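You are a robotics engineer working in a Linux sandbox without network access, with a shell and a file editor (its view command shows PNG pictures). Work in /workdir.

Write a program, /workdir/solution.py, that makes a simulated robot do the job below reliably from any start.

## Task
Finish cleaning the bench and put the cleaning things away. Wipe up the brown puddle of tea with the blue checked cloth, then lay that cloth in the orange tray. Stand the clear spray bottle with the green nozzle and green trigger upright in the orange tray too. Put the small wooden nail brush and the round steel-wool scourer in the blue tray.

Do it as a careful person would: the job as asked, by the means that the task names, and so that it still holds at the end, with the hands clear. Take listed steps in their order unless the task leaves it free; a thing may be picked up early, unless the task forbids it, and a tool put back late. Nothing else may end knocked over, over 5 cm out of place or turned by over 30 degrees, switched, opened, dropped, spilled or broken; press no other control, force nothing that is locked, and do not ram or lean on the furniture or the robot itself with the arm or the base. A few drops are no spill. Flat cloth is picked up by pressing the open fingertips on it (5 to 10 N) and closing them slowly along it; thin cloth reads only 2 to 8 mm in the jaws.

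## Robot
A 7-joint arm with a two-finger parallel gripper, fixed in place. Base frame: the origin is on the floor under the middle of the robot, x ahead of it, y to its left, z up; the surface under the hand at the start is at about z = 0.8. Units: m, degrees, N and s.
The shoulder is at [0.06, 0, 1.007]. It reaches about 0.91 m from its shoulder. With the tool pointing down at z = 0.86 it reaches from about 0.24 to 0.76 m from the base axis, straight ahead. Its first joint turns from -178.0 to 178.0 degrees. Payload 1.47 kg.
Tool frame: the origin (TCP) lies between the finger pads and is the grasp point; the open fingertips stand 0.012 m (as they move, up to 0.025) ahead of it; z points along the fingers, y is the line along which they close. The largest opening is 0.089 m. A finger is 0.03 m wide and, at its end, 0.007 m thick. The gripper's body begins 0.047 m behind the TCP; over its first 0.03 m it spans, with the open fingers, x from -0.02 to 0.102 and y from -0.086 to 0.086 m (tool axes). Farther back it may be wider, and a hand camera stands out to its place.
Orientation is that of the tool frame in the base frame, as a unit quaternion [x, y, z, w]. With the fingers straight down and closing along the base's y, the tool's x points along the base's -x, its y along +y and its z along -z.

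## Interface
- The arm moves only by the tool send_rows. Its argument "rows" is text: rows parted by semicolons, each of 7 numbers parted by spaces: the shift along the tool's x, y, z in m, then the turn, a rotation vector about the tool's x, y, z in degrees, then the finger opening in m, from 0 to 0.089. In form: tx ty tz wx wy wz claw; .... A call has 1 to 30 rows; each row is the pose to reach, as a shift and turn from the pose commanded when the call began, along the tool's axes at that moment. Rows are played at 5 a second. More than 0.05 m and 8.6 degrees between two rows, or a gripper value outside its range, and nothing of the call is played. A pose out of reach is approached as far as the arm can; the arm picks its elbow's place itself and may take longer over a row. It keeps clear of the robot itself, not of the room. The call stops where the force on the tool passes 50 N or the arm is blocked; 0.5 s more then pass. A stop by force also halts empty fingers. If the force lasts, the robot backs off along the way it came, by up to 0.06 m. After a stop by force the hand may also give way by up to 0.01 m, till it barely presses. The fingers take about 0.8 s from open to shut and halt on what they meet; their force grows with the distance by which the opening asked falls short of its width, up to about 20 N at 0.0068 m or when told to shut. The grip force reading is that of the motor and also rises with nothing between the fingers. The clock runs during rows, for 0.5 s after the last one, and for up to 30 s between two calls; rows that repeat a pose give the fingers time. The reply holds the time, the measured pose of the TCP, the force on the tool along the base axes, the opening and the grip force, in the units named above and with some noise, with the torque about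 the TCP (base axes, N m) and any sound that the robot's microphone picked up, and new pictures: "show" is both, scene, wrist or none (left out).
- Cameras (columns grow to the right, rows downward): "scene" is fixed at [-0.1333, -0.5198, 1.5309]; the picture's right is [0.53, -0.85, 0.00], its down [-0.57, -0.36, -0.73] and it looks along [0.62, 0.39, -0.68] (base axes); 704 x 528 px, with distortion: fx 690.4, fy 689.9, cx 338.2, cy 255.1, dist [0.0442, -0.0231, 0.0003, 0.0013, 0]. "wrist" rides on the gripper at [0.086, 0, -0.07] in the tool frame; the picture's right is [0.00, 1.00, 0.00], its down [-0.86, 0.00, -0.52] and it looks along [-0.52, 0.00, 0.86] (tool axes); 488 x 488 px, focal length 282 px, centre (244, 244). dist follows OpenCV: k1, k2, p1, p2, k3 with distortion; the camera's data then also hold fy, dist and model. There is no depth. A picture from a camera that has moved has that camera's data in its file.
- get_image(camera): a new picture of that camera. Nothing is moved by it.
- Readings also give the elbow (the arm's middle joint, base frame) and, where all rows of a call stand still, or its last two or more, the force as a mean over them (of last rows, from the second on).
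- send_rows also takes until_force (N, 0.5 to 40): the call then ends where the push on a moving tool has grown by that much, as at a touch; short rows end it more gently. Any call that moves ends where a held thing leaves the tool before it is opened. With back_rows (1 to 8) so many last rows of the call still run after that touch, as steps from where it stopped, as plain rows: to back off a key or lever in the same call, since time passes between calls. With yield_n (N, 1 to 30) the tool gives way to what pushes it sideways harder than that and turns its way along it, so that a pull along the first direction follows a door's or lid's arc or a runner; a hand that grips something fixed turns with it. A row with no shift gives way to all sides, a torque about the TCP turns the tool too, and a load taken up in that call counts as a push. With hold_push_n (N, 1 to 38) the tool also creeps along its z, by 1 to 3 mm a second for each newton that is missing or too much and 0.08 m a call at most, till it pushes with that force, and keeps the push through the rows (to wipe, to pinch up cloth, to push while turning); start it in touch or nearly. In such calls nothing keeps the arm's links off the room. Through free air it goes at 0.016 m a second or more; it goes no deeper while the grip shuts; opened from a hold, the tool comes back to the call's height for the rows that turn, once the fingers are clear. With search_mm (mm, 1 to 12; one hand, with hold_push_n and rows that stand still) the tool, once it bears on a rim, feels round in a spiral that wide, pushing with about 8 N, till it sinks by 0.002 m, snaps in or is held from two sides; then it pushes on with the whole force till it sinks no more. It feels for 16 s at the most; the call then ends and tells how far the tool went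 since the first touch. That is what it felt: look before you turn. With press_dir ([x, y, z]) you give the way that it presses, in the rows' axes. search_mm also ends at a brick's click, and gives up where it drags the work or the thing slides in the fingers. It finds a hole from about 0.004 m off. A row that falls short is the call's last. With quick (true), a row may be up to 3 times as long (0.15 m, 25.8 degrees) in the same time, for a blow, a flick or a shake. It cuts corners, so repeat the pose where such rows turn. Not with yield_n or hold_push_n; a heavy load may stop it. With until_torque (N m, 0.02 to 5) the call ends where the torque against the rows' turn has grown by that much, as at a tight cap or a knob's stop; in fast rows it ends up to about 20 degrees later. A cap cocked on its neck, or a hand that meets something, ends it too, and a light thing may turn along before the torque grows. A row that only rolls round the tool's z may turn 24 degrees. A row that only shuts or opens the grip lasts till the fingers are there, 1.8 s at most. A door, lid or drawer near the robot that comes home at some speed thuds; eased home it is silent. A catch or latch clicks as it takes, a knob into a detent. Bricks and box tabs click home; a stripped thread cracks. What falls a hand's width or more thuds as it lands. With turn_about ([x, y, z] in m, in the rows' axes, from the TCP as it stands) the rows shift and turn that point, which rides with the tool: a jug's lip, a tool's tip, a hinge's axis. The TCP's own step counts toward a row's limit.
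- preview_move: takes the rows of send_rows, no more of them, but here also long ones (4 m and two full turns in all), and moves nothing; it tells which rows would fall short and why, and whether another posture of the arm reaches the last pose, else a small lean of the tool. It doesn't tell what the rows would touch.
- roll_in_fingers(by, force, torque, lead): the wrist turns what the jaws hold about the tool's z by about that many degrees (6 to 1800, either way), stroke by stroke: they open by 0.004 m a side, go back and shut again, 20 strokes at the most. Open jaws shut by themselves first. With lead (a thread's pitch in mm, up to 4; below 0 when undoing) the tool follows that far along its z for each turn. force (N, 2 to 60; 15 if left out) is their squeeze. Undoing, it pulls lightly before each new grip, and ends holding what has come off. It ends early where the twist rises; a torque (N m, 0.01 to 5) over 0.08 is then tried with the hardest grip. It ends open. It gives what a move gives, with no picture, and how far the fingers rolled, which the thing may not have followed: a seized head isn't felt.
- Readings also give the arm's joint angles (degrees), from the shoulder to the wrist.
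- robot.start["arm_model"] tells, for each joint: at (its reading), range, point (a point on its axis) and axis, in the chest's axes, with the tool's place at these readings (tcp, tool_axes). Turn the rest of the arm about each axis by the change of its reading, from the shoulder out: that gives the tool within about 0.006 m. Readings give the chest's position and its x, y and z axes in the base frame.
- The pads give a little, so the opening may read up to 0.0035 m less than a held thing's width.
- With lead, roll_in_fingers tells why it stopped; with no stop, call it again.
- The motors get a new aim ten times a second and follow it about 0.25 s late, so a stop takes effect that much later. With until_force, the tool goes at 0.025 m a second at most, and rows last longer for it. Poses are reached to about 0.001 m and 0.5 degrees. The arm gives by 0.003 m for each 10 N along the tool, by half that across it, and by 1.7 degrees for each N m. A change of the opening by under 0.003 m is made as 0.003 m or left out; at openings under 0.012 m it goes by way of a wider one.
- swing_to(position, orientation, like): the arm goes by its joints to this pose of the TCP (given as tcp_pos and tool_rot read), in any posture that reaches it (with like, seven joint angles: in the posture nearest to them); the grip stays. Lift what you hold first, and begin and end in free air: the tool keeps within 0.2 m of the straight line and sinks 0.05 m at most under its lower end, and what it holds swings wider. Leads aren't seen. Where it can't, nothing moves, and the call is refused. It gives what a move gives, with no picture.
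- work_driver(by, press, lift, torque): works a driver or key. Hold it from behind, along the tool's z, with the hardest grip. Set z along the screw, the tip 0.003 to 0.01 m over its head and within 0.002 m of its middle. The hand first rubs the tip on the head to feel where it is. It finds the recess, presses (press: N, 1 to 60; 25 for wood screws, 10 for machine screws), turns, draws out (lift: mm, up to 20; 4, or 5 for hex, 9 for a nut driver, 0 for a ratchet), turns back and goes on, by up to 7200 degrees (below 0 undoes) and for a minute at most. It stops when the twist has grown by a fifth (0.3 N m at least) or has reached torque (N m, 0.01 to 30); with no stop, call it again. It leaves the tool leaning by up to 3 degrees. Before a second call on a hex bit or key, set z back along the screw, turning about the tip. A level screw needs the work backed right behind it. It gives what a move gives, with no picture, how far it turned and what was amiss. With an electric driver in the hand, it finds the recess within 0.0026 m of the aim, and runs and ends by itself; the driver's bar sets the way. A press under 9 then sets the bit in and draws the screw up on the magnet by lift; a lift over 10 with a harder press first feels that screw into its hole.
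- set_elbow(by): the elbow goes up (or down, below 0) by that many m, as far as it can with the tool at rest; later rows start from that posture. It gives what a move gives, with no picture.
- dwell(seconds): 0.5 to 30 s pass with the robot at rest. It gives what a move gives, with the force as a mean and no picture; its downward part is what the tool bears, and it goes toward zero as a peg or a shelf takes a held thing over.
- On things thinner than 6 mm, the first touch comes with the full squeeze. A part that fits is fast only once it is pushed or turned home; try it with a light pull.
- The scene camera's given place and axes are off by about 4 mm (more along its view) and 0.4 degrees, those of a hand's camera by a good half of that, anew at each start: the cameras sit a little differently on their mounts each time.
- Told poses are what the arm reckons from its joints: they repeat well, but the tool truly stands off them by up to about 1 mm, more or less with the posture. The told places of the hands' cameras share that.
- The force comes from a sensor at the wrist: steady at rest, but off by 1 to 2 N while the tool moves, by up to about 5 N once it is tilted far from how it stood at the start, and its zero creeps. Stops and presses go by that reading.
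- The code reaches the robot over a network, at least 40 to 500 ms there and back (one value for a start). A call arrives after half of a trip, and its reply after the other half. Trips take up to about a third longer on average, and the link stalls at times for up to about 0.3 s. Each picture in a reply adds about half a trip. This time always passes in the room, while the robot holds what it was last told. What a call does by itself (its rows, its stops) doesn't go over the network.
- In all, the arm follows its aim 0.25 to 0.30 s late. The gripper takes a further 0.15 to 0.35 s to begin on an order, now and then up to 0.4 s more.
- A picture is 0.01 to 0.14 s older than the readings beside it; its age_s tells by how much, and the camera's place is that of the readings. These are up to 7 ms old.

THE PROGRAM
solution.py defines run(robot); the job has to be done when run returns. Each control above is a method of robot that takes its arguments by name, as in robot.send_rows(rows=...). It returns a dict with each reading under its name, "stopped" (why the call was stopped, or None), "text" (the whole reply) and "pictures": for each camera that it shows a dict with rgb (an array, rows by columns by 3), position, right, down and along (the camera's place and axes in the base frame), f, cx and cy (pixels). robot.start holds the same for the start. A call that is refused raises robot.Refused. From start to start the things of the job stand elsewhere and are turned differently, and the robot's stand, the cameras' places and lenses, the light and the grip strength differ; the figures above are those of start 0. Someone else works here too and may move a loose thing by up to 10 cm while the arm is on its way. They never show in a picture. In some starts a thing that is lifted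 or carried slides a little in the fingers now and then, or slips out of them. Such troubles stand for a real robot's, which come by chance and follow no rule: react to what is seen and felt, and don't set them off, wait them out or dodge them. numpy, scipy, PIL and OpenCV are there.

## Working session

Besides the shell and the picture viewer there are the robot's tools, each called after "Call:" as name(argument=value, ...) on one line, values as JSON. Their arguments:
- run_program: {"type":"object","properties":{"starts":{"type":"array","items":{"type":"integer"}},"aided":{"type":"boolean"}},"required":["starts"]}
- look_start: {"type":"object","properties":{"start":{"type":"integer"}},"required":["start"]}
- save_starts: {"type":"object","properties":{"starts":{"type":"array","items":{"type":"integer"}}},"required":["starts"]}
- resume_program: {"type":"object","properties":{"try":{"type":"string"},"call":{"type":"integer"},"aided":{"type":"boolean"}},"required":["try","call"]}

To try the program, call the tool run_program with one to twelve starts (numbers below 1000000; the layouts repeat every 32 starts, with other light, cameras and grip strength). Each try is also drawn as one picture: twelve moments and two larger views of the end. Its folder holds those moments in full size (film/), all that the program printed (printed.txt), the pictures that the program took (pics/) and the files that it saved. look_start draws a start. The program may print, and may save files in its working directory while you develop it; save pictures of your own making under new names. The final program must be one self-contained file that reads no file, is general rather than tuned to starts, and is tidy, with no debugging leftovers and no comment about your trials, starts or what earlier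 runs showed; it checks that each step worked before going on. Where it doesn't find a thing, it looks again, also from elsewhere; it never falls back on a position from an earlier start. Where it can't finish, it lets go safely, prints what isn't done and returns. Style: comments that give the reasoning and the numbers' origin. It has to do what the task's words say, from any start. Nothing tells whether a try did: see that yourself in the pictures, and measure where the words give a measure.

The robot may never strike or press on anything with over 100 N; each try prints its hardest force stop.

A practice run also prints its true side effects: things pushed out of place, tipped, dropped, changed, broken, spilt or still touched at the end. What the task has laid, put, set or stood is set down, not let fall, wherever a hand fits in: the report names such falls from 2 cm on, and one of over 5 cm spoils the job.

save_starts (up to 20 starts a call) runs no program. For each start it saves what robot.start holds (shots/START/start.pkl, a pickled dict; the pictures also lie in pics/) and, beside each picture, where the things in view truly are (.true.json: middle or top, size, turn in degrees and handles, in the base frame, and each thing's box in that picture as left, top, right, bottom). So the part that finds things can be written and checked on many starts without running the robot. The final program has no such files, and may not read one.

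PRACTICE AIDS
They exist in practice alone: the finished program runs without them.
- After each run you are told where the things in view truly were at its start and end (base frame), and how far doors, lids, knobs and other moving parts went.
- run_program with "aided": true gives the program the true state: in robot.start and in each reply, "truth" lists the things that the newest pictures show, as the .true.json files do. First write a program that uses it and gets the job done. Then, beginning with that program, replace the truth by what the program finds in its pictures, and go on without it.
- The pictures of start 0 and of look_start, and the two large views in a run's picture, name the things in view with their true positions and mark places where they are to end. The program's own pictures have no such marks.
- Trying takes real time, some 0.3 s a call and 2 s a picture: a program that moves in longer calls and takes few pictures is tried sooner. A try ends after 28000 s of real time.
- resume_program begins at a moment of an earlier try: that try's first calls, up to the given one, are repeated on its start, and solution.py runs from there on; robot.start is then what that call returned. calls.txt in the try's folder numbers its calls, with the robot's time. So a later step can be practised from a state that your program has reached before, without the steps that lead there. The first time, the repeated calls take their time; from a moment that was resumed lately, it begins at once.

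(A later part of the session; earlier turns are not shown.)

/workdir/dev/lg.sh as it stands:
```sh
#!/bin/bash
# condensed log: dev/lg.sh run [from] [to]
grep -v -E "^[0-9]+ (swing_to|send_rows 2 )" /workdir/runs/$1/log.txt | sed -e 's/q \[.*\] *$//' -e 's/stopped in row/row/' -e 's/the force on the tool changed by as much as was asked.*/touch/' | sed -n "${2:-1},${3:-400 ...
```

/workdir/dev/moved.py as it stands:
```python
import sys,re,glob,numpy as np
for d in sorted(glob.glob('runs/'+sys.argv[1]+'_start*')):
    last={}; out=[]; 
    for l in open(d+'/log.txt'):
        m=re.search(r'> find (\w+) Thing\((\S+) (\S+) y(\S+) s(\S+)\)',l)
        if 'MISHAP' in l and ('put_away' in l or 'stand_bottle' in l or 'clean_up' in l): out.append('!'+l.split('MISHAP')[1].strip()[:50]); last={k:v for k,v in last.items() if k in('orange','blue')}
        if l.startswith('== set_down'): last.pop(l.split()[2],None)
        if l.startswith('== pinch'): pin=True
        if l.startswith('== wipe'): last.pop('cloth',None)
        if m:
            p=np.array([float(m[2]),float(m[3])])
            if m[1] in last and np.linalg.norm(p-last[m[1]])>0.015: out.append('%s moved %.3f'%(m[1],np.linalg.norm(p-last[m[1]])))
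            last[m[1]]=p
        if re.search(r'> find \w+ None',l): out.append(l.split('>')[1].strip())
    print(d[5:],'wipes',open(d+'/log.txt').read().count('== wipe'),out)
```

Call:
run_program(starts=[53,60,39,44,35,40,38,41])

```text
start 53: the program ran to its end; ended at 564 s after 232 calls; force stops 0; side effects: none; picture: runs/024_start53/film.png
truly, at the start (base frame, m): checked cloth middle [0.422, 0.169, 0.803], its own corners [[0.513, 0.172, 0.805], [0.512, 0.177, 0.806], [0.501, 0.163, 0.809], [0.496, 0.165, 0.808]], 26% lying open; tray top [0.172, 0.503, 0.804], turned -138.0 degrees; green-topped spray bottle middle [0.537, 0.028, 0.907], turned -45.0 degrees; nail brush middle [0.433, 0.363, 0.817], turned -164.0 degrees; steel scourer middle [0.665, 0.074, 0.817], turned -45.0 degrees; green nozzle middle [0.499, 0.066, 1.064], turned to 0.0 degrees (shut 0.0, open 90.0); green trigger middle [0.499, 0.067, 1.028], turned to -0.0 degrees (shut 0.0, open 30.0); spray head middle [0.536, 0.03, 0.941], turned -45.0 degrees
truly, at the end (base frame, m): checked cloth middle [0.173, 0.583, 0.817], its own corners [[0.224, 0.617, 0.807], [0.22, 0.621, 0.806], [0.215, 0.632, 0.831], [0.212, 0.629, 0.831]], 11% lying open; tray top [0.172, 0.503, 0.804], turned -138.0 degrees; green-topped spray bottle middle [0.246, 0.527, 0.911], turned 20.0 degrees; nail brush middle [0.558, 0.552, 0.821], turned -66.0 degrees; tray top [0.535, 0.594, 0.804], turned 34.0 degrees; steel scourer middle [0.601, 0.624, 0.821], turned 37.0 degrees; blue nozzle middle [0.432, 0.545, 1.068], turned to 0.0 degrees (shut 0.0, open 90.0); spray head middle [0.477, 0.568, 0.945], turned 27.0 degrees; blue trigger middle [0.431, 0.544, 1.032],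 turned to -0.0 degrees (shut 0.0, open 30.0); spray head middle [0.244, 0.526, 0.945], turned 20.0 degrees; green nozzle middle [0.196, 0.509, 1.068], turned to 0.0 degrees (shut 0.0, open 90.0); green trigger middle [0.195, 0.508, 1.032], turned to -0.0 degrees (shut 0.0, open 30.0); blue-topped spray bottle middle [0.479, 0.569, 0.911], turned 27.0 degrees; kitchen cleaner trigger middle [0.78, 0.447, 1.025], turned to -0.0 degrees (shut 0.0, open 20.0); plastic tray middle [0.535, 0.594, 0.826], turned 34.0 degrees; soap dispenser pump middle [0.785, 0.573, 0.958], slid to -0.0 (shut 0.0, open 0.013)
truly, parts that move: green nozzle turns from 0 (shut) to 90 (open) degrees: 0 at the start, 0 to 0 on the way, 0 at the end; green trigger turns from 0 (shut) to 30 (open) degrees: -0 at the start, -0 to -0 on the way, -0 at the end; blue nozzle turns from 0 (shut) to 90 (open) degrees: 0 at the start, 0 to 0 on the way, 0 at the end; blue trigger turns from 0 (shut) to 30 (open) degrees: -0 at the start, -0 to -0 on the way, -0 at the end; kitchen cleaner trigger turns from 0 (shut) to 20 (open) degrees: -0 at the start, -0 to -0 on the way, -0 at the end; soap dispenser pump slides from 0 (shut) to 13 (open) mm: -0 at the start, -0 to -0 on the way, -0 at the end
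While trying to put the nail brush in the blue tray: the brush met something above the tray's floor
All done.

start 60: the program ran to its end; ended at 1631 s after 861 calls; force stops 0; side effects: sprayer tipped; tray was pushed out of place; picture: runs/024_start60/film.png
truly, at the start (base frame, m): checked cloth middle [0.317, -0.229, 0.803], its own corners [[0.384, -0.291, 0.805], [0.387, -0.287, 0.806], [0.369, -0.289, 0.809], [0.368, -0.284, 0.808]], 26% lying open; tray top [0.28, 0.255, 0.804], turned 74.0 degrees; green-topped spray bottle middle [0.3, -0.41, 0.907], turned -90.0 degrees; nail brush middle [0.454, -0.201, 0.817], turned -86.0 degrees; tray top [0.735, -0.006, 0.804], turned -4.0 degrees; steel scourer middle [0.418, -0.416, 0.817], turned 40.0 degrees; green nozzle middle [0.3, -0.356, 1.064], turned to 0.0 degrees (shut 0.0, open 90.0); green trigger middle [0.3, -0.355, 1.028], turned to -0.0 degrees (shut 0.0, open 30.0); spray head middle [0.3, -0.408, 0.941], turned -90.0 degrees
truly, at the end (base frame, m): checked cloth middle [0.362, -0.381, 0.816], its own corners [[0.418, -0.325, 0.815], [0.412, -0.322, 0.817], [0.42, -0.334, 0.831], [0.418, -0.342, 0.831]], 14% lying open; tray top [0.341, -0.313, 0.804], turned 40.0 degrees; green-topped spray bottle middle [0.279, -0.292, 0.862], turned -142.0 degrees; nail brush middle [0.516, -0.328, 0.817], turned -143.0 degrees; tray top [0.735, -0.006, 0.804], turned -4.0 degrees; steel scourer middle [0.786, -0.058, 0.821], turned -164.0 degrees
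truly, parts that move: green nozzle turns from 0 (shut) to 90 (open) degrees: 0 at the start, 0 to 0 on the way, 0 at the end; green trigger turns from 0 (shut) to 30 (open) degrees: -0 at the start, -0 to -0 on the way, -0 at the end; blue nozzle turns from 0 (shut) to 90 (open) degrees: 0 at the start, 0 to 0 on the way, 0 at the end; blue trigger turns from 0 (shut) to 30 (open) degrees: -0 at the start, -0 to -0 on the way, -0 at the end; kitchen cleaner trigger turns from 0 (shut) to 20 (open) degrees: -0 at the start, -0 to -0 on the way, -0 at the end; soap dispenser pump slides from 0 (shut) to 13 (open) mm: -0 at the start, -0 to -0 on the way, -0 at the end
ange tray: the bottle met something above the tray's floor
While trying to stand the bottle in the orange tray: the bottle is nowhere to be seen
While trying to stand the bottle in the orange tray: the bottle is nowhere to be seen
While trying to put the nail brush in the blue tray: the fingers met something on their way round the brush
While trying to put the nail brush in the blue tray: the fingers met something on their way round the brush
While trying to put the nail brush in the blue tray: the fingers met something on their way round the brush
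While trying to put the nail brush in the blue tray: the fingers met something on their way round the brush
While trying to put the nail brush in the blue tray: the fingers met something on their way round the brush
While trying to put the nail brush in the blue tray: the fingers met something on their way round the brush
While trying to put the nail brush in the blue tray: the fingers met something on their way round the brush
While trying to put the nail brush in the blue tray: the fingers met something on their way round the brush
While trying to put the scourer in the blue tray: the scourer is nowhere to be seen
While trying to stand the bottle in the orange tray: the bottle is nowhere to be seen
While trying to stand the bottle in the orange tray: the bottle is nowhere to be seen
While trying to put the nail brush in the blue tray: the fingers met something on their way round the brush
While trying to put the nail brush in the blue tray: the fingers met something on their way round the brush
While trying to put the nail brush in the blue tray: the fingers met something on their way round the brush
While trying to put the nail brush in the blue tray: the fingers met something on their way round the brush
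While trying to put the nail brush in the blue tray: the fingers met something on their way round the brush
While trying to put the nail brush in the blue tray: the fingers met something on their way round the brush
While trying to put the nail brush in the blue tray: the fingers met something on their way round the brush
While trying to put the nail brush in the blue tray: the fingers met something on their way round the brush
While trying to put the scourer in the blue tray: the scourer is nowhere to be seen
While trying to put the scourer in the blue tray: the scourer is nowhere to be seen
Not done: stand the bottle in the orange tray; put the nail brush in the blue tray; put the scourer in the blue tray

start 39: the program ran to its end; ended at 553 s after 220 calls; force stops 0; side effects: none; picture: runs/024_start39/film.png
truly, at the start (base frame, m): checked cloth middle [0.367, -0.229, 0.803], its own corners [[0.434, -0.291, 0.805], [0.437, -0.287, 0.806], [0.419, -0.289, 0.809], [0.418, -0.284, 0.808]], 26% lying open; tray top [0.47, 0.212, 0.804], turned -169.0 degrees; green-topped spray bottle middle [0.35, -0.41, 0.907], turned -90.0 degrees; nail brush middle [0.57, -0.329, 0.817], turned -50.0 degrees; tray top [0.76, 0.01, 0.804], turned -90.0 degrees; steel scourer middle [0.724, -0.344, 0.817], turned -177.0 degrees; green nozzle middle [0.35, -0.356, 1.064], turned to 0.0 degrees (shut 0.0, open 90.0); green trigger middle [0.35, -0.355, 1.028], turned to -0.0 degrees (shut 0.0, open 30.0); spray head middle [0.35, -0.408, 0.941], turned -90.0 degrees; spray head middle [0.771, 0.072, 0.945], turned -97.0 degrees; sponge middle [0.69, -0.21, 0.816]; blue nozzle middle [0.778, 0.123, 1.068], turned to 0.0 degrees (shut 0.0, open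 90.0); blue trigger middle [0.778, 0.124, 1.032], turned to -0.0 degrees (shut 0.0, open 30.0); checked cloth middle [0.419, 0.191, 0.807], its own corners [[0.372, 0.113, 0.809], [0.376, 0.111, 0.81], [0.37, 0.128, 0.813], [0.375, 0.13, 0.813]], 27% lying open; kitchen cleaner trigger middle [0.817, -0.286, 1.025], turned to -0.0 degrees (shut 0.0, open 20.0); blue-topped spray bottle middle [0.771, 0.069, 0.911], turned -97.0 degrees
truly, at the end (base frame, m): checked cloth middle [0.512, 0.269, 0.816], its own corners [[0.449, 0.264, 0.816], [0.451, 0.261, 0.814], [0.449, 0.244, 0.833], [0.454, 0.246, 0.833]], 14% lying open; tray top [0.47, 0.212, 0.804], turned -169.0 degrees; green-topped spray bottle middle [0.531, 0.179, 0.911], turned -12.0 degrees; nail brush middle [0.801, -0.036, 0.821], turned 56.0 degrees; tray top [0.76, 0.01, 0.804], turned -90.0 degrees; steel scourer middle [0.72, -0.025, 0.821], turned -130.0 degrees; spray head middle [0.771, 0.072, 0.945], turned -97.0 degrees; blue nozzle middle [0.778, 0.123, 1.068], turned to 0.0 degrees (shut 0.0, open 90.0); blue trigger middle [0.778, 0.124, 1.032], turned to -0.0 degrees (shut 0.0, open 30.0); spray head middle [0.529, 0.18, 0.945], turned -12.0 degrees; green nozzle middle [0.479, 0.19, 1.068], turned to 0.0 degrees (shut 0.0, open 90.0); green trigger middle [0.478, 0.19, 1.032], turned to -0.0 degrees (shut 0.0, open 30.0); blue-topped spray bottle middle [0.771, 0.069, 0.911], turned -97.0 degrees; kitchen cleaner trigger middle [0.817, -0.286, 1.025], turned to -0.0 degrees (shut 0.0, open 20.0); soap dispenser pump middle [0.91, -0.2, 0.958], slid to -0.0 (shut 0.0, open 0.013); plastic tray middle [0.76, 0.01, 0.826], turned -90.0 degrees
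truly, parts that move: green nozzle turns from 0 (shut) to 90 (open) degrees: 0 at the start, 0 to 0 on the way, 0 at the end; green trigger turns from 0 (shut) to 30 (open) degrees: -0 at the start, -0 to -0 on the way, -0 at the end; blue nozzle turns from 0 (shut) to 90 (open) degrees: 0 at the start, 0 to 0 on the way, 0 at the end; blue trigger turns from 0 (shut) to 30 (open) degrees: -0 at the start, -0 to -0 on the way, -0 at the end; kitchen cleaner trigger turns from 0 (shut) to 20 (open) degrees: -0 at the start, -0 to -0 on the way, -0 at the end; soap dispenser pump slides from 0 (shut) to 13 (open) mm: -0 at the start, -0 to -0 on the way, -0 at the end
While trying to put the scourer in the blue tray: the blue tray is no longer where it was
All done.

start 44: the program ran to its end; ended at 486 s after 189 calls; force stops 0; side effects: none; picture: runs/024_start44/film.png
truly, at the start (base frame, m): checked cloth middle [0.367, -0.229, 0.803], its own corners [[0.434, -0.291, 0.805], [0.437, -0.287, 0.806], [0.419, -0.289, 0.809], [0.418, -0.284, 0.808]], 26% lying open; tray top [0.389, 0.212, 0.804], turned 140.0 degrees; green-topped spray bottle middle [0.35, -0.41, 0.907], turned -90.0 degrees; nail brush middle [0.531, -0.228, 0.817], turned 157.0 degrees; tray top [0.729, -0.008, 0.804], turned 170.0 degrees; steel scourer middle [0.614, -0.382, 0.817], turned 64.0 degrees; green nozzle middle [0.35, -0.356, 1.064], turned to 0.0 degrees (shut 0.0, open 90.0); green trigger middle [0.35, -0.355, 1.028], turned to -0.0 degrees (shut 0.0, open 30.0); spray head middle [0.35, -0.408, 0.941], turned -90.0 degrees; spray head middle [0.788, -0.03, 0.945], turned 163.0 degrees; blue nozzle middle [0.837, -0.044, 1.068], turned to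 0.0 degrees (shut 0.0, open 90.0); sponge middle [0.69, -0.21, 0.816]; blue trigger middle [0.838, -0.044, 1.032], turned to -0.0 degrees (shut 0.0, open 30.0); kitchen cleaner trigger middle [0.817, -0.286, 1.025], turned to -0.0 degrees (shut 0.0, open 20.0); blue-topped spray bottle middle [0.786, -0.029, 0.911], turned 163.0 degrees; plastic tray middle [0.729, -0.008, 0.826], turned 170.0 degrees
truly, at the end (base frame, m): checked cloth middle [0.46, 0.225, 0.818], its own corners [[0.39, 0.256, 0.823], [0.391, 0.254, 0.824], [0.404, 0.271, 0.823], [0.414, 0.274, 0.824]], 14% lying open; tray top [0.389, 0.212, 0.804], turned 140.0 degrees; green-topped spray bottle middle [0.408, 0.144, 0.911], turned -19.0 degrees; nail brush middle [0.697, 0.041, 0.821], turned -167.0 degrees; tray top [0.729, -0.008, 0.804], turned 170.0 degrees; steel scourer middle [0.688, -0.036, 0.821], turned 140.0 degrees; spray head middle [0.788, -0.03, 0.945], turned 163.0 degrees; blue nozzle middle [0.837, -0.044, 1.068], turned to 0.0 degrees (shut 0.0, open 90.0); blue trigger middle [0.838, -0.044, 1.032], turned to -0.0 degrees (shut 0.0, open 30.0); spray head middle [0.406, 0.145, 0.945], turned -19.0 degrees; green nozzle middle [0.358, 0.161, 1.068], turned to 0.0 degrees (shut 0.0, open 90.0); green trigger middle [0.357, 0.161, 1.032], turned to -0.0 degrees (shut 0.0, open 30.0); blue-topped spray bottle middle [0.786, -0.029, 0.911], turned 163.0 degrees; kitchen cleaner trigger middle [0.817, -0.286, 1.025], turned to -0.0 degrees (shut 0.0, open 20.0); plastic tray middle [0.729, -0.008, 0.826], turned 170.0 degrees; soap dispenser pump middle [0.91, -0.2, 0.958], slid to -0.0 (shut 0.0, open 0.013)
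truly, parts that move: green nozzle turns from 0 (shut) to 90 (open) degrees: 0 at the start, 0 to 0 on the way, 0 at the end; green trigger turns from 0 (shut) to 30 (open) degrees: -0 at the start, -0 to -0 on the way, -0 at the end; blue nozzle turns from 0 (shut) to 90 (open) degrees: 0 at the start, 0 to 0 on the way, 0 at the end; blue trigger turns from 0 (shut) to 30 (open) degrees: -0 at the start, -0 to -0 on the way, -0 at the end; kitchen cleaner trigger turns from 0 (shut) to 20 (open) degrees: -0 at the start, -0 to -0 on the way, -0 at the end; soap dispenser pump slides from 0 (shut) to 13 (open) mm: -0 at the start, -0 to -0 on the way, -0 at the end
All done.

start 35: the program ran to its end; ended at 414 s after 192 calls; force stops 0; side effects: none; picture: runs/024_start35/film.png
truly, at the start (base frame, m): checked cloth middle [0.417, -0.279, 0.803], its own corners [[0.484, -0.341, 0.805], [0.487, -0.337, 0.806], [0.469, -0.339, 0.809], [0.468, -0.334, 0.808]], 26% lying open; tray top [0.442, 0.214, 0.804], turned -94.0 degrees; green-topped spray bottle middle [0.4, -0.46, 0.907], turned -90.0 degrees; nail brush middle [0.616, -0.468, 0.817], turned 75.0 degrees; tray top [0.802, -0.054, 0.804], turned 178.0 degrees; steel scourer middle [0.762, -0.373, 0.817], turned -86.0 degrees; green nozzle middle [0.4, -0.406, 1.064], turned to 0.0 degrees (shut 0.0, open 90.0); green trigger middle [0.4, -0.406, 1.028], turned to -0.0 degrees (shut 0.0, open 30.0); spray head middle [0.4, -0.458, 0.941], turned -90.0 degrees; sponge middle [0.74, -0.26, 0.816]
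truly, at the end (base frame, m): checked cloth middle [0.394, 0.265, 0.818], its own corners [[0.404, 0.325, 0.805], [0.401, 0.326, 0.805], [0.374, 0.335, 0.814], [0.379, 0.333, 0.816]], 14% lying open; green-topped spray bottle middle [0.491, 0.258, 0.911], turned 18.0 degrees; nail brush middle [0.758, -0.095, 0.821], turned 151.0 degrees; tray top [0.802, -0.054, 0.804], turned 178.0 degrees; steel scourer middle [0.766, -0.013, 0.821], turned -57.0 degrees; spray head middle [0.863, -0.068, 0.945], turned 171.0 degrees; blue nozzle middle [0.914, -0.075, 1.068], turned to 0.0 degrees (shut 0.0, open 90.0); blue trigger middle [0.915, -0.076, 1.032], turned to -0.0 degrees (shut 0.0, open 30.0); spray head middle [0.489, 0.258, 0.945], turned 18.0 degrees; green nozzle middle [0.44, 0.242, 1.068], turned to 0.0 degrees (shut 0.0, open 90.0); green trigger middle [0.439, 0.242, 1.032], turned to -0.0 degrees (shut 0.0, open 30.0); blue-topped spray bottle middle [0.861, -0.067, 0.911], turned 171.0 degrees; measuring jug middle [0.775, 0.2, 0.872], turned 110.0 degrees; plastic tray middle [0.802, -0.054, 0.826], turned 178.0 degrees; kitchen cleaner trigger middle [0.867, -0.336, 1.025], turned to -0.0 degrees (shut 0.0, open 20.0)
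truly, parts that move: green nozzle turns from 0 (shut) to 90 (open) degrees: 0 at the start, 0 to 0 on the way, 0 at the end; green trigger turns from 0 (shut) to 30 (open) degrees: -0 at the start, -0 to -0 on the way, -0 at the end; kitchen cleaner trigger turns from 0 (shut) to 20 (open) degrees: -0 at the start, -0 to -0 on the way, -0 at the end; blue nozzle turns from 0 (shut) to 90 (open) degrees: 0 at the start, 0 to 0 on the way, 0 at the end; blue trigger turns from 0 (shut) to 30 (open) degrees: -0 at the start, -0 to -0 on the way, -0 at the end; soap dispenser pump slides from 0 (shut) to 13 (open) mm: -0 at the start, -0 to -0 on the way, -0 at the end
All done.

start 40: the program ran to its end; ended at 502 s after 237 calls; force stops 0; side effects: none; picture: runs/024_start40/film.png
truly, at the start (base frame, m): checked cloth middle [0.367, -0.229, 0.803], its own corners [[0.434, -0.291, 0.805], [0.437, -0.287, 0.806], [0.419, -0.289, 0.809], [0.418, -0.284, 0.808]], 26% lying open; tray top [0.355, 0.214, 0.804], turned -88.0 degrees; green-topped spray bottle middle [0.35, -0.41, 0.907], turned -90.0 degrees; nail brush middle [0.602, -0.155, 0.817], turned -74.0 degrees; tray top [0.76, 0.01, 0.804], turned -90.0 degrees; steel scourer middle [0.653, -0.388, 0.817], turned 13.0 degrees; green trigger middle [0.35, -0.355, 1.028], turned to -0.0 degrees (shut 0.0, open 30.0); green nozzle middle [0.35, -0.356, 1.064], turned to 0.0 degrees (shut 0.0, open 90.0); spray head middle [0.35, -0.408, 0.941], turned -90.0 degrees; checked cloth middle [0.367, 0.16, 0.807], its own corners [[0.435, 0.101, 0.809], [0.438, 0.104, 0.81], [0.42, 0.101, 0.813], [0.419, 0.106, 0.813]], 27% lying open; sponge middle [0.69, -0.21, 0.816]; spray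 head middle [0.771, 0.072, 0.945], turned -97.0 degrees; blue trigger middle [0.778, 0.124, 1.032], turned to -0.0 degrees (shut 0.0, open 30.0); blue-topped spray bottle middle [0.771, 0.069, 0.911], turned -97.0 degrees; plastic tray middle [0.355, 0.214, 0.826], turned -88.0 degrees; plastic tray middle [0.76, 0.01, 0.826], turned -90.0 degrees
truly, at the end (base frame, m): checked cloth middle [0.408, 0.269, 0.819], its own corners [[0.447, 0.206, 0.805], [0.448, 0.209, 0.805], [0.443, 0.203, 0.826], [0.44, 0.207, 0.828]], 13% lying open; tray top [0.355, 0.214, 0.804], turned -88.0 degrees; green-topped spray bottle middle [0.317, 0.281, 0.911], turned 23.0 degrees; nail brush middle [0.799, -0.033, 0.821], turned 59.0 degrees; tray top [0.76, 0.01, 0.804], turned -90.0 degrees; steel scourer middle [0.723, -0.022, 0.821], turned 78.0 degrees; spray head middle [0.771, 0.072, 0.945], turned -97.0 degrees; blue nozzle middle [0.778, 0.123, 1.068], turned to 0.0 degrees (shut 0.0, open 90.0); blue trigger middle [0.778, 0.124, 1.032], turned to -0.0 degrees (shut 0.0, open 30.0); blue-topped spray bottle middle [0.771, 0.069, 0.911], turned -97.0 degrees; kitchen cleaner trigger middle [0.817, -0.286, 1.025], turned to -0.0 degrees (shut 0.0, open 20.0); soap dispenser pump middle [0.91, -0.2, 0.958], slid to -0.0 (shut 0.0, open 0.013); plastic tray middle [0.76, 0.01, 0.826], turned -90.0 degrees; measuring jug middle [0.725, 0.25, 0.872], turned 110.0 degrees
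truly, parts that move: green trigger turns from 0 (shut) to 30 (open) degrees: -0 at the start, -0 to -0 on the way, -0 at the end; green nozzle turns from 0 (shut) to 90 (open) degrees: 0 at the start, 0 to 0 on the way, 0 at the end; blue trigger turns from 0 (shut) to 30 (open) degrees: -0 at the start, -0 to -0 on the way, -0 at the end; blue nozzle turns from 0 (shut) to 90 (open) degrees: 0 at the start, 0 to 0 on the way, 0 at the end; right double base unit door turns from 0 (shut) to 108 (open) degrees: 0 at the start, 0 to 0 on the way, 0 at the end; left double base unit door turns from 0 (shut) to 108 (open) degrees: 0 at the start, 0 to 0 on the way, 0 at the end; second drawer slides from 0 (shut) to 475 (open) mm: 0 at the start, 0 to 0 on the way, 0 at the end; kitchen cleaner trigger turns from 0 (shut) to 20 (open) degrees: -0 at the start, -0 to -0 on the way, -0 at the end
While trying to put the nail brush in the blue tray: the brush is no longer where it was
While trying to put the scourer in the blue tray: stopped in row 12: the held thing left the tool; the commanded pose is now the measured one
All done.

start 38: the program ran to its end; ended at 418 s after 193 calls; force stops 0; side effects: none; picture: runs/024_start38/film.png
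truly, at the start (base frame, m): checked cloth middle [0.417, -0.229, 0.803], its own corners [[0.484, -0.291, 0.805], [0.487, -0.287, 0.806], [0.469, -0.289, 0.809], [0.468, -0.284, 0.808]], 26% lying open; tray top [0.384, 0.201, 0.804], turned -97.0 degrees; green-topped spray bottle middle [0.4, -0.41, 0.907], turned -90.0 degrees; nail brush middle [0.587, -0.176, 0.817], turned -41.0 degrees; tray top [0.81, 0.01, 0.804], turned -90.0 degrees; steel scourer middle [0.702, -0.414, 0.817], turned -15.0 degrees; spray head middle [0.4, -0.408, 0.941], turned -90.0 degrees; sponge middle [0.74, -0.21, 0.816]; checked cloth middle [0.388, 0.146, 0.807], its own corners [[0.447, 0.077, 0.809], [0.45, 0.08, 0.81], [0.432, 0.08, 0.813], [0.431, 0.085, 0.813]], 26% lying open
truly, at the end (base frame, m): checked cloth middle [0.332, 0.255, 0.817], its own corners [[0.35, 0.318, 0.806], [0.348, 0.315, 0.805], [0.333, 0.323, 0.821], [0.338, 0.319, 0.824]], 11% lying open; tray top [0.384, 0.201, 0.804], turned -97.0 degrees; green-topped spray bottle middle [0.433, 0.259, 0.911], turned -31.0 degrees; nail brush middle [0.845, -0.05, 0.821], turned 39.0 degrees; tray top [0.81, 0.01, 0.804], turned -90.0 degrees; steel scourer middle [0.79, -0.025, 0.821], turned -1.0 degrees; spray head middle [0.821, 0.072, 0.945], turned -97.0 degrees; blue nozzle middle [0.828, 0.123, 1.068], turned to 0.0 degrees (shut 0.0, open 90.0); blue trigger middle [0.828, 0.124, 1.032], turned to -0.0 degrees (shut 0.0, open 30.0); blue-topped spray bottle middle [0.821, 0.07, 0.911], turned -97.0 degrees; kitchen cleaner trigger middle [0.867, -0.286, 1.025], turned to -0.0 degrees (shut 0.0, open 20.0); spray head middle [0.431, 0.261, 0.945], turned -31.0 degrees; plastic tray middle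 [0.81, 0.01, 0.826], turned -90.0 degrees; soap dispenser pump middle [0.96, -0.2, 0.958], slid to -0.0 (shut 0.0, open 0.013); green nozzle middle [0.387, 0.287, 1.068], turned to 0.0 degrees (shut 0.0, open 90.0)
truly, parts that move: green nozzle turns from 0 (shut) to 90 (open) degrees: 0 at the start, 0 to 0 on the way, 0 at the end; green trigger turns from 0 (shut) to 30 (open) degrees: -0 at the start, -0 to -0 on the way, -0 at the end; blue nozzle turns from 0 (shut) to 90 (open) degrees: 0 at the start, 0 to 0 on the way, 0 at the end; blue trigger turns from 0 (shut) to 30 (open) degrees: -0 at the start, -0 to -0 on the way, -0 at the end; kitchen cleaner trigger turns from 0 (shut) to 20 (open) degrees: -0 at the start, -0 to -0 on the way, -0 at the end; soap dispenser pump slides from 0 (shut) to 13 (open) mm: -0 at the start, -0 to -0 on the way, -0 at the end
All done.

start 41: the program ran to its end; ended at 422 s after 190 calls; force stops 0; side effects: none; picture: runs/024_start41/film.png
truly, at the start (base frame, m): checked cloth middle [0.367, -0.279, 0.803], its own corners [[0.434, -0.341, 0.805], [0.437, -0.337, 0.806], [0.419, -0.339, 0.809], [0.418, -0.334, 0.808]], 26% lying open; tray top [0.346, 0.165, 0.804], turned 42.0 degrees; green-topped spray bottle middle [0.35, -0.46, 0.907], turned -90.0 degrees; nail brush middle [0.517, -0.3, 0.817], turned -84.0 degrees; tray top [0.76, -0.04, 0.804], turned -90.0 degrees; steel scourer middle [0.709, -0.435, 0.817], turned -7.0 degrees; plastic tray middle [0.346, 0.165, 0.826], turned 42.0 degrees; checked cloth middle [0.379, 0.209, 0.807], its own corners [[0.381, 0.299, 0.809], [0.376, 0.299, 0.81], [0.39, 0.288, 0.813], [0.387, 0.283, 0.813]], 27% lying open; measuring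 jug middle [0.725, 0.2, 0.872], turned 110.0 degrees; blue trigger middle [0.778, 0.074, 1.032], turned to -0.0 degrees (shut 0.0, open 30.0); blue nozzle middle [0.778, 0.073, 1.068], turned to 0.0 degrees (shut 0.0, open 90.0); spray head middle [0.771, 0.022, 0.945], turned -97.0 degrees; funnel middle [0.35, 0.47, 0.862], turned -90.0 degrees; blue-topped spray bottle middle [0.771, 0.019, 0.911], turned -97.0 degrees
truly, at the end (base frame, m): checked cloth middle [0.347, 0.087, 0.817], its own corners [[0.297, 0.054, 0.806], [0.3, 0.054, 0.805], [0.308, 0.034, 0.818], [0.311, 0.039, 0.821]], 11% lying open; tray top [0.346, 0.165, 0.804], turned 42.0 degrees; green-topped spray bottle middle [0.277, 0.151, 0.911], turned 16.0 degrees; nail brush middle [0.799, -0.083, 0.821], turned 55.0 degrees; tray top [0.76, -0.04, 0.804], turned -90.0 degrees; steel scourer middle [0.725, -0.067, 0.821], turned 35.0 degrees; spray head middle [0.771, 0.022, 0.945], turned -97.0 degrees; blue nozzle middle [0.778, 0.073, 1.068], turned to 0.0 degrees (shut 0.0, open 90.0); blue trigger middle [0.778, 0.074, 1.032], turned to -0.0 degrees (shut 0.0, open 30.0); blue-topped spray bottle middle [0.771, 0.019, 0.911], turned -97.0 degrees; kitchen cleaner trigger middle [0.817, -0.336, 1.025], turned to -0.0 degrees (shut 0.0, open 20.0); plastic tray middle [0.76, -0.04, 0.826], turned -90.0 degrees; soap dispenser pump middle [0.91, -0.25, 0.958], slid to -0.0 (shut 0.0, open 0.013); measuring jug middle [0.725, 0.2, 0.872], turned 110.0 degrees
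truly, parts that move: blue trigger turns from 0 (shut) to 30 (open) degrees: -0 at the start, -0 to -0 on the way, -0 at the end; blue nozzle turns from 0 (shut) to 90 (open) degrees: 0 at the start, 0 to 0 on the way, 0 at the end; green nozzle turns from 0 (shut) to 90 (open) degrees: 0 at the start, 0 to 0 on the way, 0 at the end; green trigger turns from 0 (shut) to 30 (open) degrees: -0 at the start, -0 to -0 on the way, -0 at the end; right double base unit door turns from 0 (shut) to 108 (open) degrees: 0 at the start, 0 to 0 on the way, 0 at the end; left double base unit door turns from 0 (shut) to 108 (open) degrees: 0 at the start, 0 to 0 on the way, 0 at the end; kitchen cleaner trigger turns from 0 (shut) to 20 (open) degrees: -0 at the start, -0 to -0 on the way, -0 at the end; soap dispenser pump slides from 0 (shut) to 13 (open) mm: -0 at the start, -0 to -0 on the way, -0 at the end
All done.
```

View /workdir/runs/024_start60/film.png

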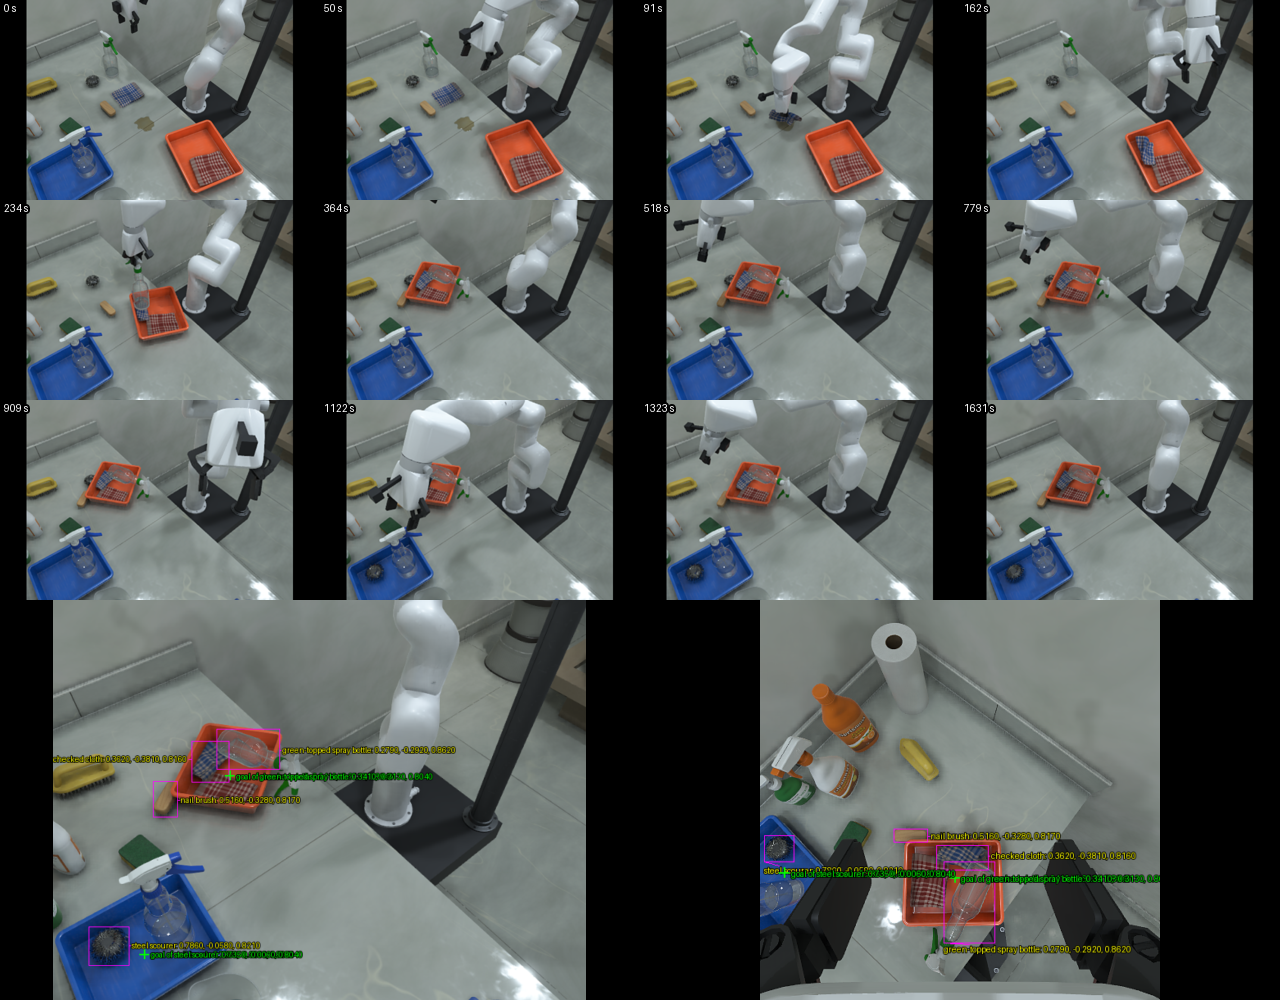

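```bash
cd /workdir; dev/lg.sh 024_start60 1 175 | cut -c1-190
```

```text
== clean_up 
== survey 
1 send_rows 4  t 1.4 p [0.2279, -0.3114, 1.2196] F [0.0, -0.1, 0.1] gap 0.0888 
4 image wrist
7 image wrist
10 image wrist
13 image wrist
16 image wrist
  > find orange Thing(0.283 0.256 y74 s0.78) 0.3s
  > find bottle Thing(0.302 -0.411 y91 s0.70) 0.5s
  > find brush Thing(0.456 -0.200 y-86 s0.99) 0.6s
  > find scourer Thing(0.419 -0.413 y0 s0.77) 0.1s
19 image wrist
22 image wrist
25 image wrist
28 image wrist
31 image wrist
34 image wrist
37 image wrist
40 image wrist
  > find orange Thing(0.281 0.256 y74 s0.80) 0.5s
  > find blue Thing(0.734 -0.004 y-3 s0.86) 0.5s
  > find bottle Thing(0.302 -0.410 y91 s0.70) 1.1s
  > find brush Thing(0.456 -0.199 y-86 s0.99) 1.3s
  > find scourer Thing(0.420 -0.414 y0 s0.84) 0.2s
  > find cloth Thing(0.325 -0.227 y0 s1.00) 0.4s
  > find_tea  [(540, array([ 0.358, -0.027]))] 0.3s
43 image wrist
46 image wrist
  > find_tea  [(2974, array([ 0.359, -0.027]))] 0.0s
REFUSED swing_to it found no way there; nothing moved
47 send_rows 6  t 56.2 p [0.2735, -0.1817, 1.2203] F [-0.2, 1.1, 0.0] gap 0.0888 
48 image wrist
  > find cloth Thing(0.326 -0.228 y0 s1.00) 0.0s
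51 image wrist
54 image wrist
  > find orange Thing(0.279 0.257 y74 s0.86) 0.0s
== pinch_cloth 
REFUSED swing_to it found no way there; nothing moved
55 send_rows 19  t 66.3 p [0.2715, -0.1827, 1.2193] F [-0.3, 1.0, 0.0] gap 0.0888 
56 image wrist
  > find cloth Thing(0.326 -0.229 y0 s1.00) 0.0s
  > approaches  App([  0.327  -0.228   0.826 -71.389   0.      0.   ] hov[ 0.327 -0.228  0.926] cost 0.34 clear 0.023) 0.9s
  > route  n15 z 398 378 358 338 318 298 277 257 237 217 196 176 155 135 126 clear 0.023 0.8s
57 send_rows 17  t 72.2 p [0.3282, -0.2283, 0.9266] F [0.0, 0.1, -0.2] gap 0.0548 
58 image wrist
  > find cloth Thing(0.326 -0.231 y0 s1.00) 0.0s
  > home_in cloth App([  0.327  -0.228   0.826 -71.389   0.      0.   ] hov[ 0.327 -0.228  0.926] cost 0.34 clear 0.023) 1.8s
59 send_rows 23 {'until_force': 5.0} t 77.5 p [0.3276, -0.2279, 0.8258] F [0.0, 0.1, 1.9] gap 0.0552 q [29, -22, -72, 150, -33, 42, 56] STOP row 23: touch
60 image wrist
  > share checks 0.764416259765625 0.0s
  > is_in_place cloth True 0.0s
61 send_rows 5 {'hold_push_n': 7} t 79.2 p [0.3283, -0.2282, 0.8252] F [-0.6, 1.1, 7.2] gap 0.0556 
62 send_rows 21 {'hold_push_n': 7} t 84.4 p [0.3281, -0.2288, 0.8287] F [0.4, 0.0, 6.6] gap 0.0056 
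63 send_rows 10  t 87.0 p [0.3267, -0.2267, 0.9226] F [0.0, -0.1, -0.3] gap 0.0056 
== wipe 
  > approaches  App([  0.361  -0.025   0.87  -47.527   0.      0.   ] hov[ 0.361 -0.025  0.9  ] cost 0.03 clear 0.037) 0.2s
  > route  n10 z 105 90 90 90 90 90 90 90 90 100 clear 0.035 0.8s
64 send_rows 12  t 91.1 p [0.36, -0.0258, 0.8998] F [-0.1, 0.0, 0.0] gap 0.0056 
65 send_rows 18 {'until_force': 4.0} t 94.7 p [0.3619, -0.0246, 0.8346] F [0.5, -0.1, 2.3] gap 0.0056 q [37, -26, -45, 160, -28, 43, 63] STOP row 15: touch
66 send_rows 28 {'hold_push_n': 6} t 100.9 p [0.326, -0.0244, 0.8325] F [0.8, 2.4, 6.8] gap 0.0056 
67 send_rows 28 {'hold_push_n': 6} t 107.1 p [0.3608, -0.0265, 0.8329] F [1.3, -1.2, 4.3] gap 0.0056 
68 send_rows 6  t 108.9 p [0.3587, -0.0251, 0.8977] F [0.0, 0.2, -0.4] gap 0.0056 
  > approaches  App([   0.405    0.094    0.93  -111.318   22.       0.   ] hov[0.405 0.095 0.931] cost 0.31 clear 0.034) 0.2s
  > route  n10 z 92 94 96 97 99 100 100 103 119 131 clear 0.034 0.7s
69 send_rows 22  t 115.0 p [0.4049, 0.0951, 0.931] F [0.3, 0.1, -0.6] gap 0.0056 
70 image wrist
  > find_tea  [] 0.0s
== lay_cloth 
  > approaches  App([ 0.317  0.194  0.874 59.871  0.     0.   ] hov[0.317 0.194 0.944] cost 2.06 clear 0.011) 4.1s
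  > route  n19 z 106 99 98 97 95 93 91 115 144 144 clear 0.021 1.3s
71 send_rows 28  t 126.7 p [0.4593, 0.1218, 0.8934] F [-0.2, -0.2, 0.0] gap 0.0056 
72 send_rows 15  t 130.3 p [0.3166, 0.1938, 0.9443] F [0.0, 0.1, -0.1] gap 0.0056 
73 image wrist
  > share orange 0.7994458997571791 0.0s
  > is_in_place orange True 0.0s
74 send_rows 25 {'until_force': 2.0} t 135.7 p [0.3176, 0.1946, 0.8419] F [0.0, 0.4, 1.4] gap 0.0056 q [44, -16, -8, 157, -3, 39, -21] STOP row 23: touch
75 send_rows 9  t 138.7 p [0.3173, 0.1943, 0.8426] F [0.1, -0.1, 0.3] gap 0.0296 
76 send_rows 10  t 141.3 p [0.3168, 0.1949, 0.9436] F [-0.2, 0.2, -0.1] gap 0.0296 
== clean_up 
  > route  n13 z 163 183 203 222 242 262 282 301 321 341 361 380 400 clear 0.060 0.0s
77 send_rows 14  t 144.7 p [0.3314, 0.2069, 1.1999] F [-0.5, 0.8, 0.5] gap 0.0296 
80 image wrist
83 image wrist
  > find_tea  [] 0.0s
86 image wrist
  > find cloth Thing(0.311 0.200 y63 s1.00) 0.0s
== stand_bottle 
89 image wrist
  > find bottle Thing(0.302 -0.404 y91 s0.73) 0.0s
92 image wrist
95 image wrist
  > find orange Thing(0.279 0.256 y74 s0.85) 0.0s
== take bottle
98 image wrist
  > find bottle Thing(0.302 -0.404 y91 s0.74) 0.0s
  > approaches  App([  0.302  -0.404   1.045 -89.099   0.      0.   ] hov[ 0.302 -0.404  1.125] cost 0.17 clear 0.060) 0.1s
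  > route  n10 z 410 401 391 382 372 363 353 344 334 325 clear 0.039 0.0s
99 send_rows 11  t 170.4 p [0.3018, -0.4048, 1.1252] F [-0.1, 0.4, -0.1] gap 0.06 
100 image wrist
  > home_in bottle App([  0.303  -0.408   1.045 -89.099   0.      0.   ] hov[ 0.303 -0.408  1.125] cost 0.17 clear 0.060) 0.2s
102 send_rows 17 {'until_force': 3.0} t 175.6 p [0.3027, -0.4076, 1.0446] F [-0.2, 0.2, -0.2] gap 0.06 
103 image wrist
  > share green 0.1552294890085856 0.0s
  > is_in_place bottle True 0.0s
104 send_rows 11  t 179.9 p [0.3025, -0.4076, 1.0449] F [-0.1, 0.3, -0.1] gap 0.0268 
105 send_rows 4  t 182.6 p [0.303, -0.4079, 1.0649] F [-0.2, 0.3, -1.6] gap 0.024 
  > approaches  App([0.221 0.221 1.049 6.591 0.    0.   ] hov[0.221 0.221 1.119] cost 1.86 clear 0.011) 2.8s
== set_down bottle
  > route  n33 z 265 265 265 265 265 265 296 319 319 clear 0.021 1.5s
106 send_rows 28  t 193.1 p [0.323, -0.1918, 1.0653] F [-0.1, 0.2, -1.5] gap 0.024 
107 send_rows 18  t 197.3 p [0.2188, 0.22, 1.1211] F [0.1, 0.3, -1.5] gap 0.024 
108 image wrist
  > share orange 0.7425567329703987 0.0s
  > is_in_place orange True 0.0s
109 send_rows 10 {'until_force': 2.0} t 200.1 p [0.2213, 0.222, 1.074] F [-0.1, 0.2, -1.3] gap 0.024 
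110 send_rows 14 {'until_force': 2.0} t 201.6 p [0.2222, 0.2222, 1.066] F [-0.1, -0.2, -0.2] gap 0.024 q [6, -50, 30, 134, 22, 91, 21] STOP row 5: touch
  > lower  0.016928897171387236 0.0s
111 send_rows 5  t 203.2 p [0.221, 0.2208, 1.119] F [-0.1, 0.0, -1.3] gap 0.024 
  > route  n10 z 319 319 319 319 319 319 319 319 319 319 clear 0.030 0.6s
112 send_rows 11  t 206.6 p [0.2135, 0.2062, 1.1194] F [-0.1, 0.3, -1.5] gap 0.024 
113 image wrist
  > share orange 0.7541134293014938 0.0s
  > is_in_place orange True 0.0s
114 send_rows 10 {'until_force': 2.0} t 209.3 p [0.2134, 0.2067, 1.074] F [0.0, 0.2, -1.3] gap 0.024 
115 send_rows 14 {'until_force': 2.0} t 210.9 p [0.2133, 0.2056, 1.066] F [0.2, -0.2, 0.3] gap 0.024 q [8, -52, 27, 136, 21, 93, 19] STOP row 5: touch
  > lower  0.016928897171387236 0.0s
116 send_rows 5  t 212.5 p [0.2139, 0.2074, 1.119] F [0.0, 0.0, -1.4] gap 0.024 
  > route  n13 z 287 265 265 265 265 265 265 265 265 265 265 283 319 clear 0.029 0.7s
117 send_rows 28  t 219.3 p [0.2455, 0.2296, 1.0733] F [-0.1, 0.5, -1.6] gap 0.024 
118 send_rows 3  t 220.6 p [0.2346, 0.2298, 1.12] F [-0.1, 0.4, -1.1] gap 0.024 
119 image wrist
  > share orange 0.8941633744673295 0.0s
  > is_in_place orange True 0.0s
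120 send_rows 10 {'until_force': 2.0} t 223.3 p [0.2348, 0.2297, 1.0742] F [0.2, 0.1, -1.3] gap 0.024 
121 send_rows 14 {'until_force': 2.0} t 224.8 p [0.2352, 0.23, 1.0677] F [0.1, 0.2, 0.4] gap 0.024 q [42, -38, 7, 133, 4, 84, -107] STOP row 5: touch
  > lower  0.01862889717138727 0.0s
122 send_rows 5  t 226.4 p [0.2341, 0.2289, 1.1188] F [-0.2, 0.4, -1.4] gap 0.024 
!! MISHAP stand_bottle  the bottle met something above the tray's floor
== let_go 
  > route  n40 z 316 300 280 266 265 265 265 265 clear 0.005 1.8s
123 send_rows 28  t 234.4 p [0.2915, -0.1668, 1.0702] F [-1.3, -0.2, 7.6] gap 0.024 
124 send_rows 28  t 240.6 p [0.2916, -0.1911, 1.0655] F [-0.8, 4.0, 7.4] gap 0.0248 
125 send_rows 23  t 245.8 p [0.3019, -0.4074, 1.124] F [-0.3, 0.3, -1.7] gap 0.024 
126 send_rows 30 {'until_force': 2.0} t 247.2 p [0.302, -0.4067, 1.1113] F [0.0, 0.2, 0.3] gap 0.024 q [-42, -1, -17, 95, -2, 86, 31] STOP row 4: touch
127 send_rows 8  t 250.8 p [0.3019, -0.4068, 1.1113] F [-0.2, 0.1, 0.3] gap 0.0588 
128 send_rows 5  t 252.5 p [0.3028, -0.4054, 1.1714] F [0.3, 0.2, 0.2] gap 0.0588 
== stand_bottle 
  > route  n10 z 374 377 380 383 386 389 391 394 397 400 clear 0.060 0.0s
129 send_rows 11  t 255.3 p [0.3029, -0.4058, 1.1997] F [0.0, 0.8, -0.1] gap 0.0588 
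132 image wrist
  > find bottle None 0.0s
135 image wrist
  > find bottle None 0.0s
138 image wrist
  > find bottle None 0.0s
  > find bottle None 0.1s
== survey 
141 image wrist
144 image wrist
147 image wrist
150 image wrist
153 image wrist
  > find orange Thing(0.347 -0.312 y40 s0.84) 0.4s
  > find bottle None 0.6s
  > find brush None 0.7s
  > find scourer None 0.1s
156 image wrist
159 image wrist
162 image wrist
165 image wrist
168 image wrist
171 image wrist
174 image wrist
177 image wrist
```

```bash
cd /workdir; python dev/moved.py 024; grep -h "left the tool" runs/*/log.txt | wc -l; for d in runs/*; do [ -f $d/log.txt ] && awk -v d=$d '/^== (take|pinch_cloth)/{cur=$0} /left the tool/{print d, cur, $1, $8,$9,$10,$11}' $d/log.txt; done; echo; grep -H "> lower" runs/024*/log.txt | awk '{printf "%s %.3f\n",$1,$4}' | sed 's/runs.//;s/.log.txt://' | tr '\n' ' '; echo; grep -H "> share" runs/024*/log.txt | grep -v start60 | awk '{a[$4]=a[$4] sprintf(" %.2f",$5)} END{for(k in a) print k, a[k]}'; tail -qn1 runs/024*/log.txt
```

```text
024_start35 wipes 1 []
024_start38 wipes 1 []
024_start39 wipes 1 ['!put_away scourer the blue tray is no longer where ']
024_start40 wipes 1 ['!put_away brush the brush is no longer where it was', '!put_away scourer stopped in row 12: the held thing']
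024_start41 wipes 1 []
024_start44 wipes 1 []
024_start53 wipes 1 ['!put_away brush the brush met something above the t']
024_start60 wipes 1 ['!stand_bottle  the bottle met something above the t', 'find bottle None 0.0s', 'find bottle None 0.0s', 'find bottle None 0.0s', 'find bottle None 0.1s', 'orange moved 0.572', 'find bottle None 0.6s', 'find brush None 0.7s', 'find scourer None 0.1s', 'find bottle None 1.1s', '!stand_bottle  the bottle is nowhere to be seen', 'find bottle None 0.6s', 'find brush None 0.7s', 'find scourer None 0.1s', 'find bottle None 1.2s', 'find brush None 1.3s', 'find scourer None 0.2s', '!stand_bottle  the bottle is nowhere to be seen', 'find bottle None 0.5s', 'find brush None 0.6s', 'find scourer None 0.1s', 'find bottle None 1.2s', 'find scourer None 0.2s', '!put_away brush the fingers met something on their ', '!put_away brush the fingers met something on their ', '!put_away brush the fingers met something on their ', '!put_away brush the fingers met something on their ', '!put_away brush the fingers met something on their ', '!put_away brush the fingers met something on their ', '!put_away brush the fingers met something on their ', '!put_away brush the fingers met something on their ', 'find bottle None 0.5s', 'find brush None 0.7s', 'find scourer None 0.1s', 'find bottle None 1.1s', 'find scourer None 0.2s', '!put_away scourer the scourer is nowhere to be seen', 'find bottle None 0.5s', 'find brush None 0.6s', 'find scourer None 0.1s', 'find bottle None 1.2s', 'find brush None 1.3s', 'find bottle None 0.5s', 'find scourer None 0.1s', 'find bottle None 1.1s', 'find scourer None 0.2s', '!stand_bottle  the bottle is nowhere to be seen', 'find bottle None 0.5s', 'find scourer None 0.1s', 'find bottle None 1.1s', 'find scourer None 0.2s', '!stand_bottle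  the bottle is nowhere to be seen', '!put_away brush the fingers met something on their ', '!put_away brush the fingers met something on their ', '!put_away brush the fingers met something on their ', '!put_away brush the fingers met something on their ', '!put_away brush the fingers met something on their ', '!put_away brush the fingers met something on their ', '!put_away brush the fingers met something on their ', '!put_away brush the fingers met something on their ', 'find bottle None 0.5s', 'find bottle None 1.2s', 'find scourer None 0.2s', '!put_away scourer the scourer is nowhere to be seen', 'find bottle None 0.5s', 'find scourer None 0.1s', 'find bottle None 1.1s', 'find scourer None 0.2s', '!put_away scourer the scourer is nowhere to be seen']
34
runs/010_start1 == take brush 135 -0.4573, 0.8736] F [0.5,
runs/010_start1 == take brush !! 6: the held thing
runs/010_start1 == take brush !! 6: the held thing
runs/010_start1 == take brush 160 -0.4543, 0.8859] F [-0.1,
runs/010_start1 == take brush !! 6: the held thing
runs/010_start1 == take brush !! 6: the held thing
runs/010_start1 == take brush 183 -0.3077, 0.8817] F [0.4,
runs/010_start1 == take brush !! 8: the held thing
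runs/010_start1 == take brush !! 8: the held thing
runs/011_start13 == take scourer 166 -0.1329, 0.8683] F [0.1,
runs/011_start13 == take scourer !! 14: the held thing
runs/011_start13 == take scourer !! 14: the held thing
runs/011_start13 == take scourer 191 -0.09, 0.8983] F [0.2,
runs/011_start13 == take scourer !! 6: the held thing
runs/011_start13 == take scourer !! 6: the held thing
runs/011_start14 == take bottle 109 -0.412, 1.0758] F [0.5,
runs/011_start14 == take bottle !! 4: the held thing
runs/011_start14 == take bottle !! the held thing left
runs/011_start5 == take scourer 163 -0.1028, 0.8904] F [0.1,
runs/011_start5 == take scourer !! 16: the held thing
runs/011_start5 == take scourer !! 16: the held thing
runs/011_start6 == take brush 136 -0.1617, 0.8835] F [-0.3,
runs/011_start6 == take brush !! 5: the held thing
runs/011_start6 == take brush !! 5: the held thing
runs/011_start6 == take brush 158 -0.0963, 0.9113] F [-0.2,
runs/011_start6 == take brush !! 15: the held thing
runs/011_start6 == take brush !! 15: the held thing
runs/011_start9 == take brush 133 -0.2903, 0.8863] F [-0.3,
runs/011_start9 == take brush !! 6: the held thing
runs/011_start9 == take brush !! 6: the held thing
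runs/020_start6 == take brush 64 -0.1044, 1.1203] F [0.1,
runs/020_start6 == take brush <run_path>.Mishap: thing left the tool;
runs/024_start40 == take scourer 191 -0.2365, 0.8607] F [-0.4,
runs/024_start40 == take scourer !! 12: the held thing

024_start35 -0.000 024_start35 0.000 024_start35 0.001 024_start38 -0.000 024_start38 0.001 024_start38 0.003 024_start39 -0.000 024_start39 0.000 024_start39 0.001 024_start40 -0.000 024_start40 -0.000 024_start40 -0.000 024_start41 -0.000 024_start41 -0.000 024_start41 0.001 024_start44 -0.000 024_start44 0.002 024_start44 0.000 024_start53 0.000 024_start53 0.021 024_start53 0.020 024_start53 0.021 024_start53 0.001 024_start53 -0.001 024_start60 0.017 024_start60 0.017 024_start60 0.019 024_start60 0.001 
orange  0.80 0.94 0.93 0.88 0.95 0.82 0.89 0.78 0.96 0.81 0.81 0.96 0.83 1.00
checks  0.78 0.76 0.74 0.75 0.74 0.74 0.74
steel  0.85 0.93 0.76 0.94 0.96 0.98 0.94 1.00 1.00
brush  1.00 1.00 1.00 0.61 1.00 1.00 1.00 1.00 1.00
blue  0.82 0.92 0.75 0.94 1.00 0.37 0.78 0.72 0.90 0.92 0.61 1.00 0.91 0.94 0.93 0.90 0.92 0.94
green  0.14 0.23 0.13 0.23 0.15 0.22 0.22
real 547
real 539
real 588
real 600
real 495
real 565
real 641
real 1326
```

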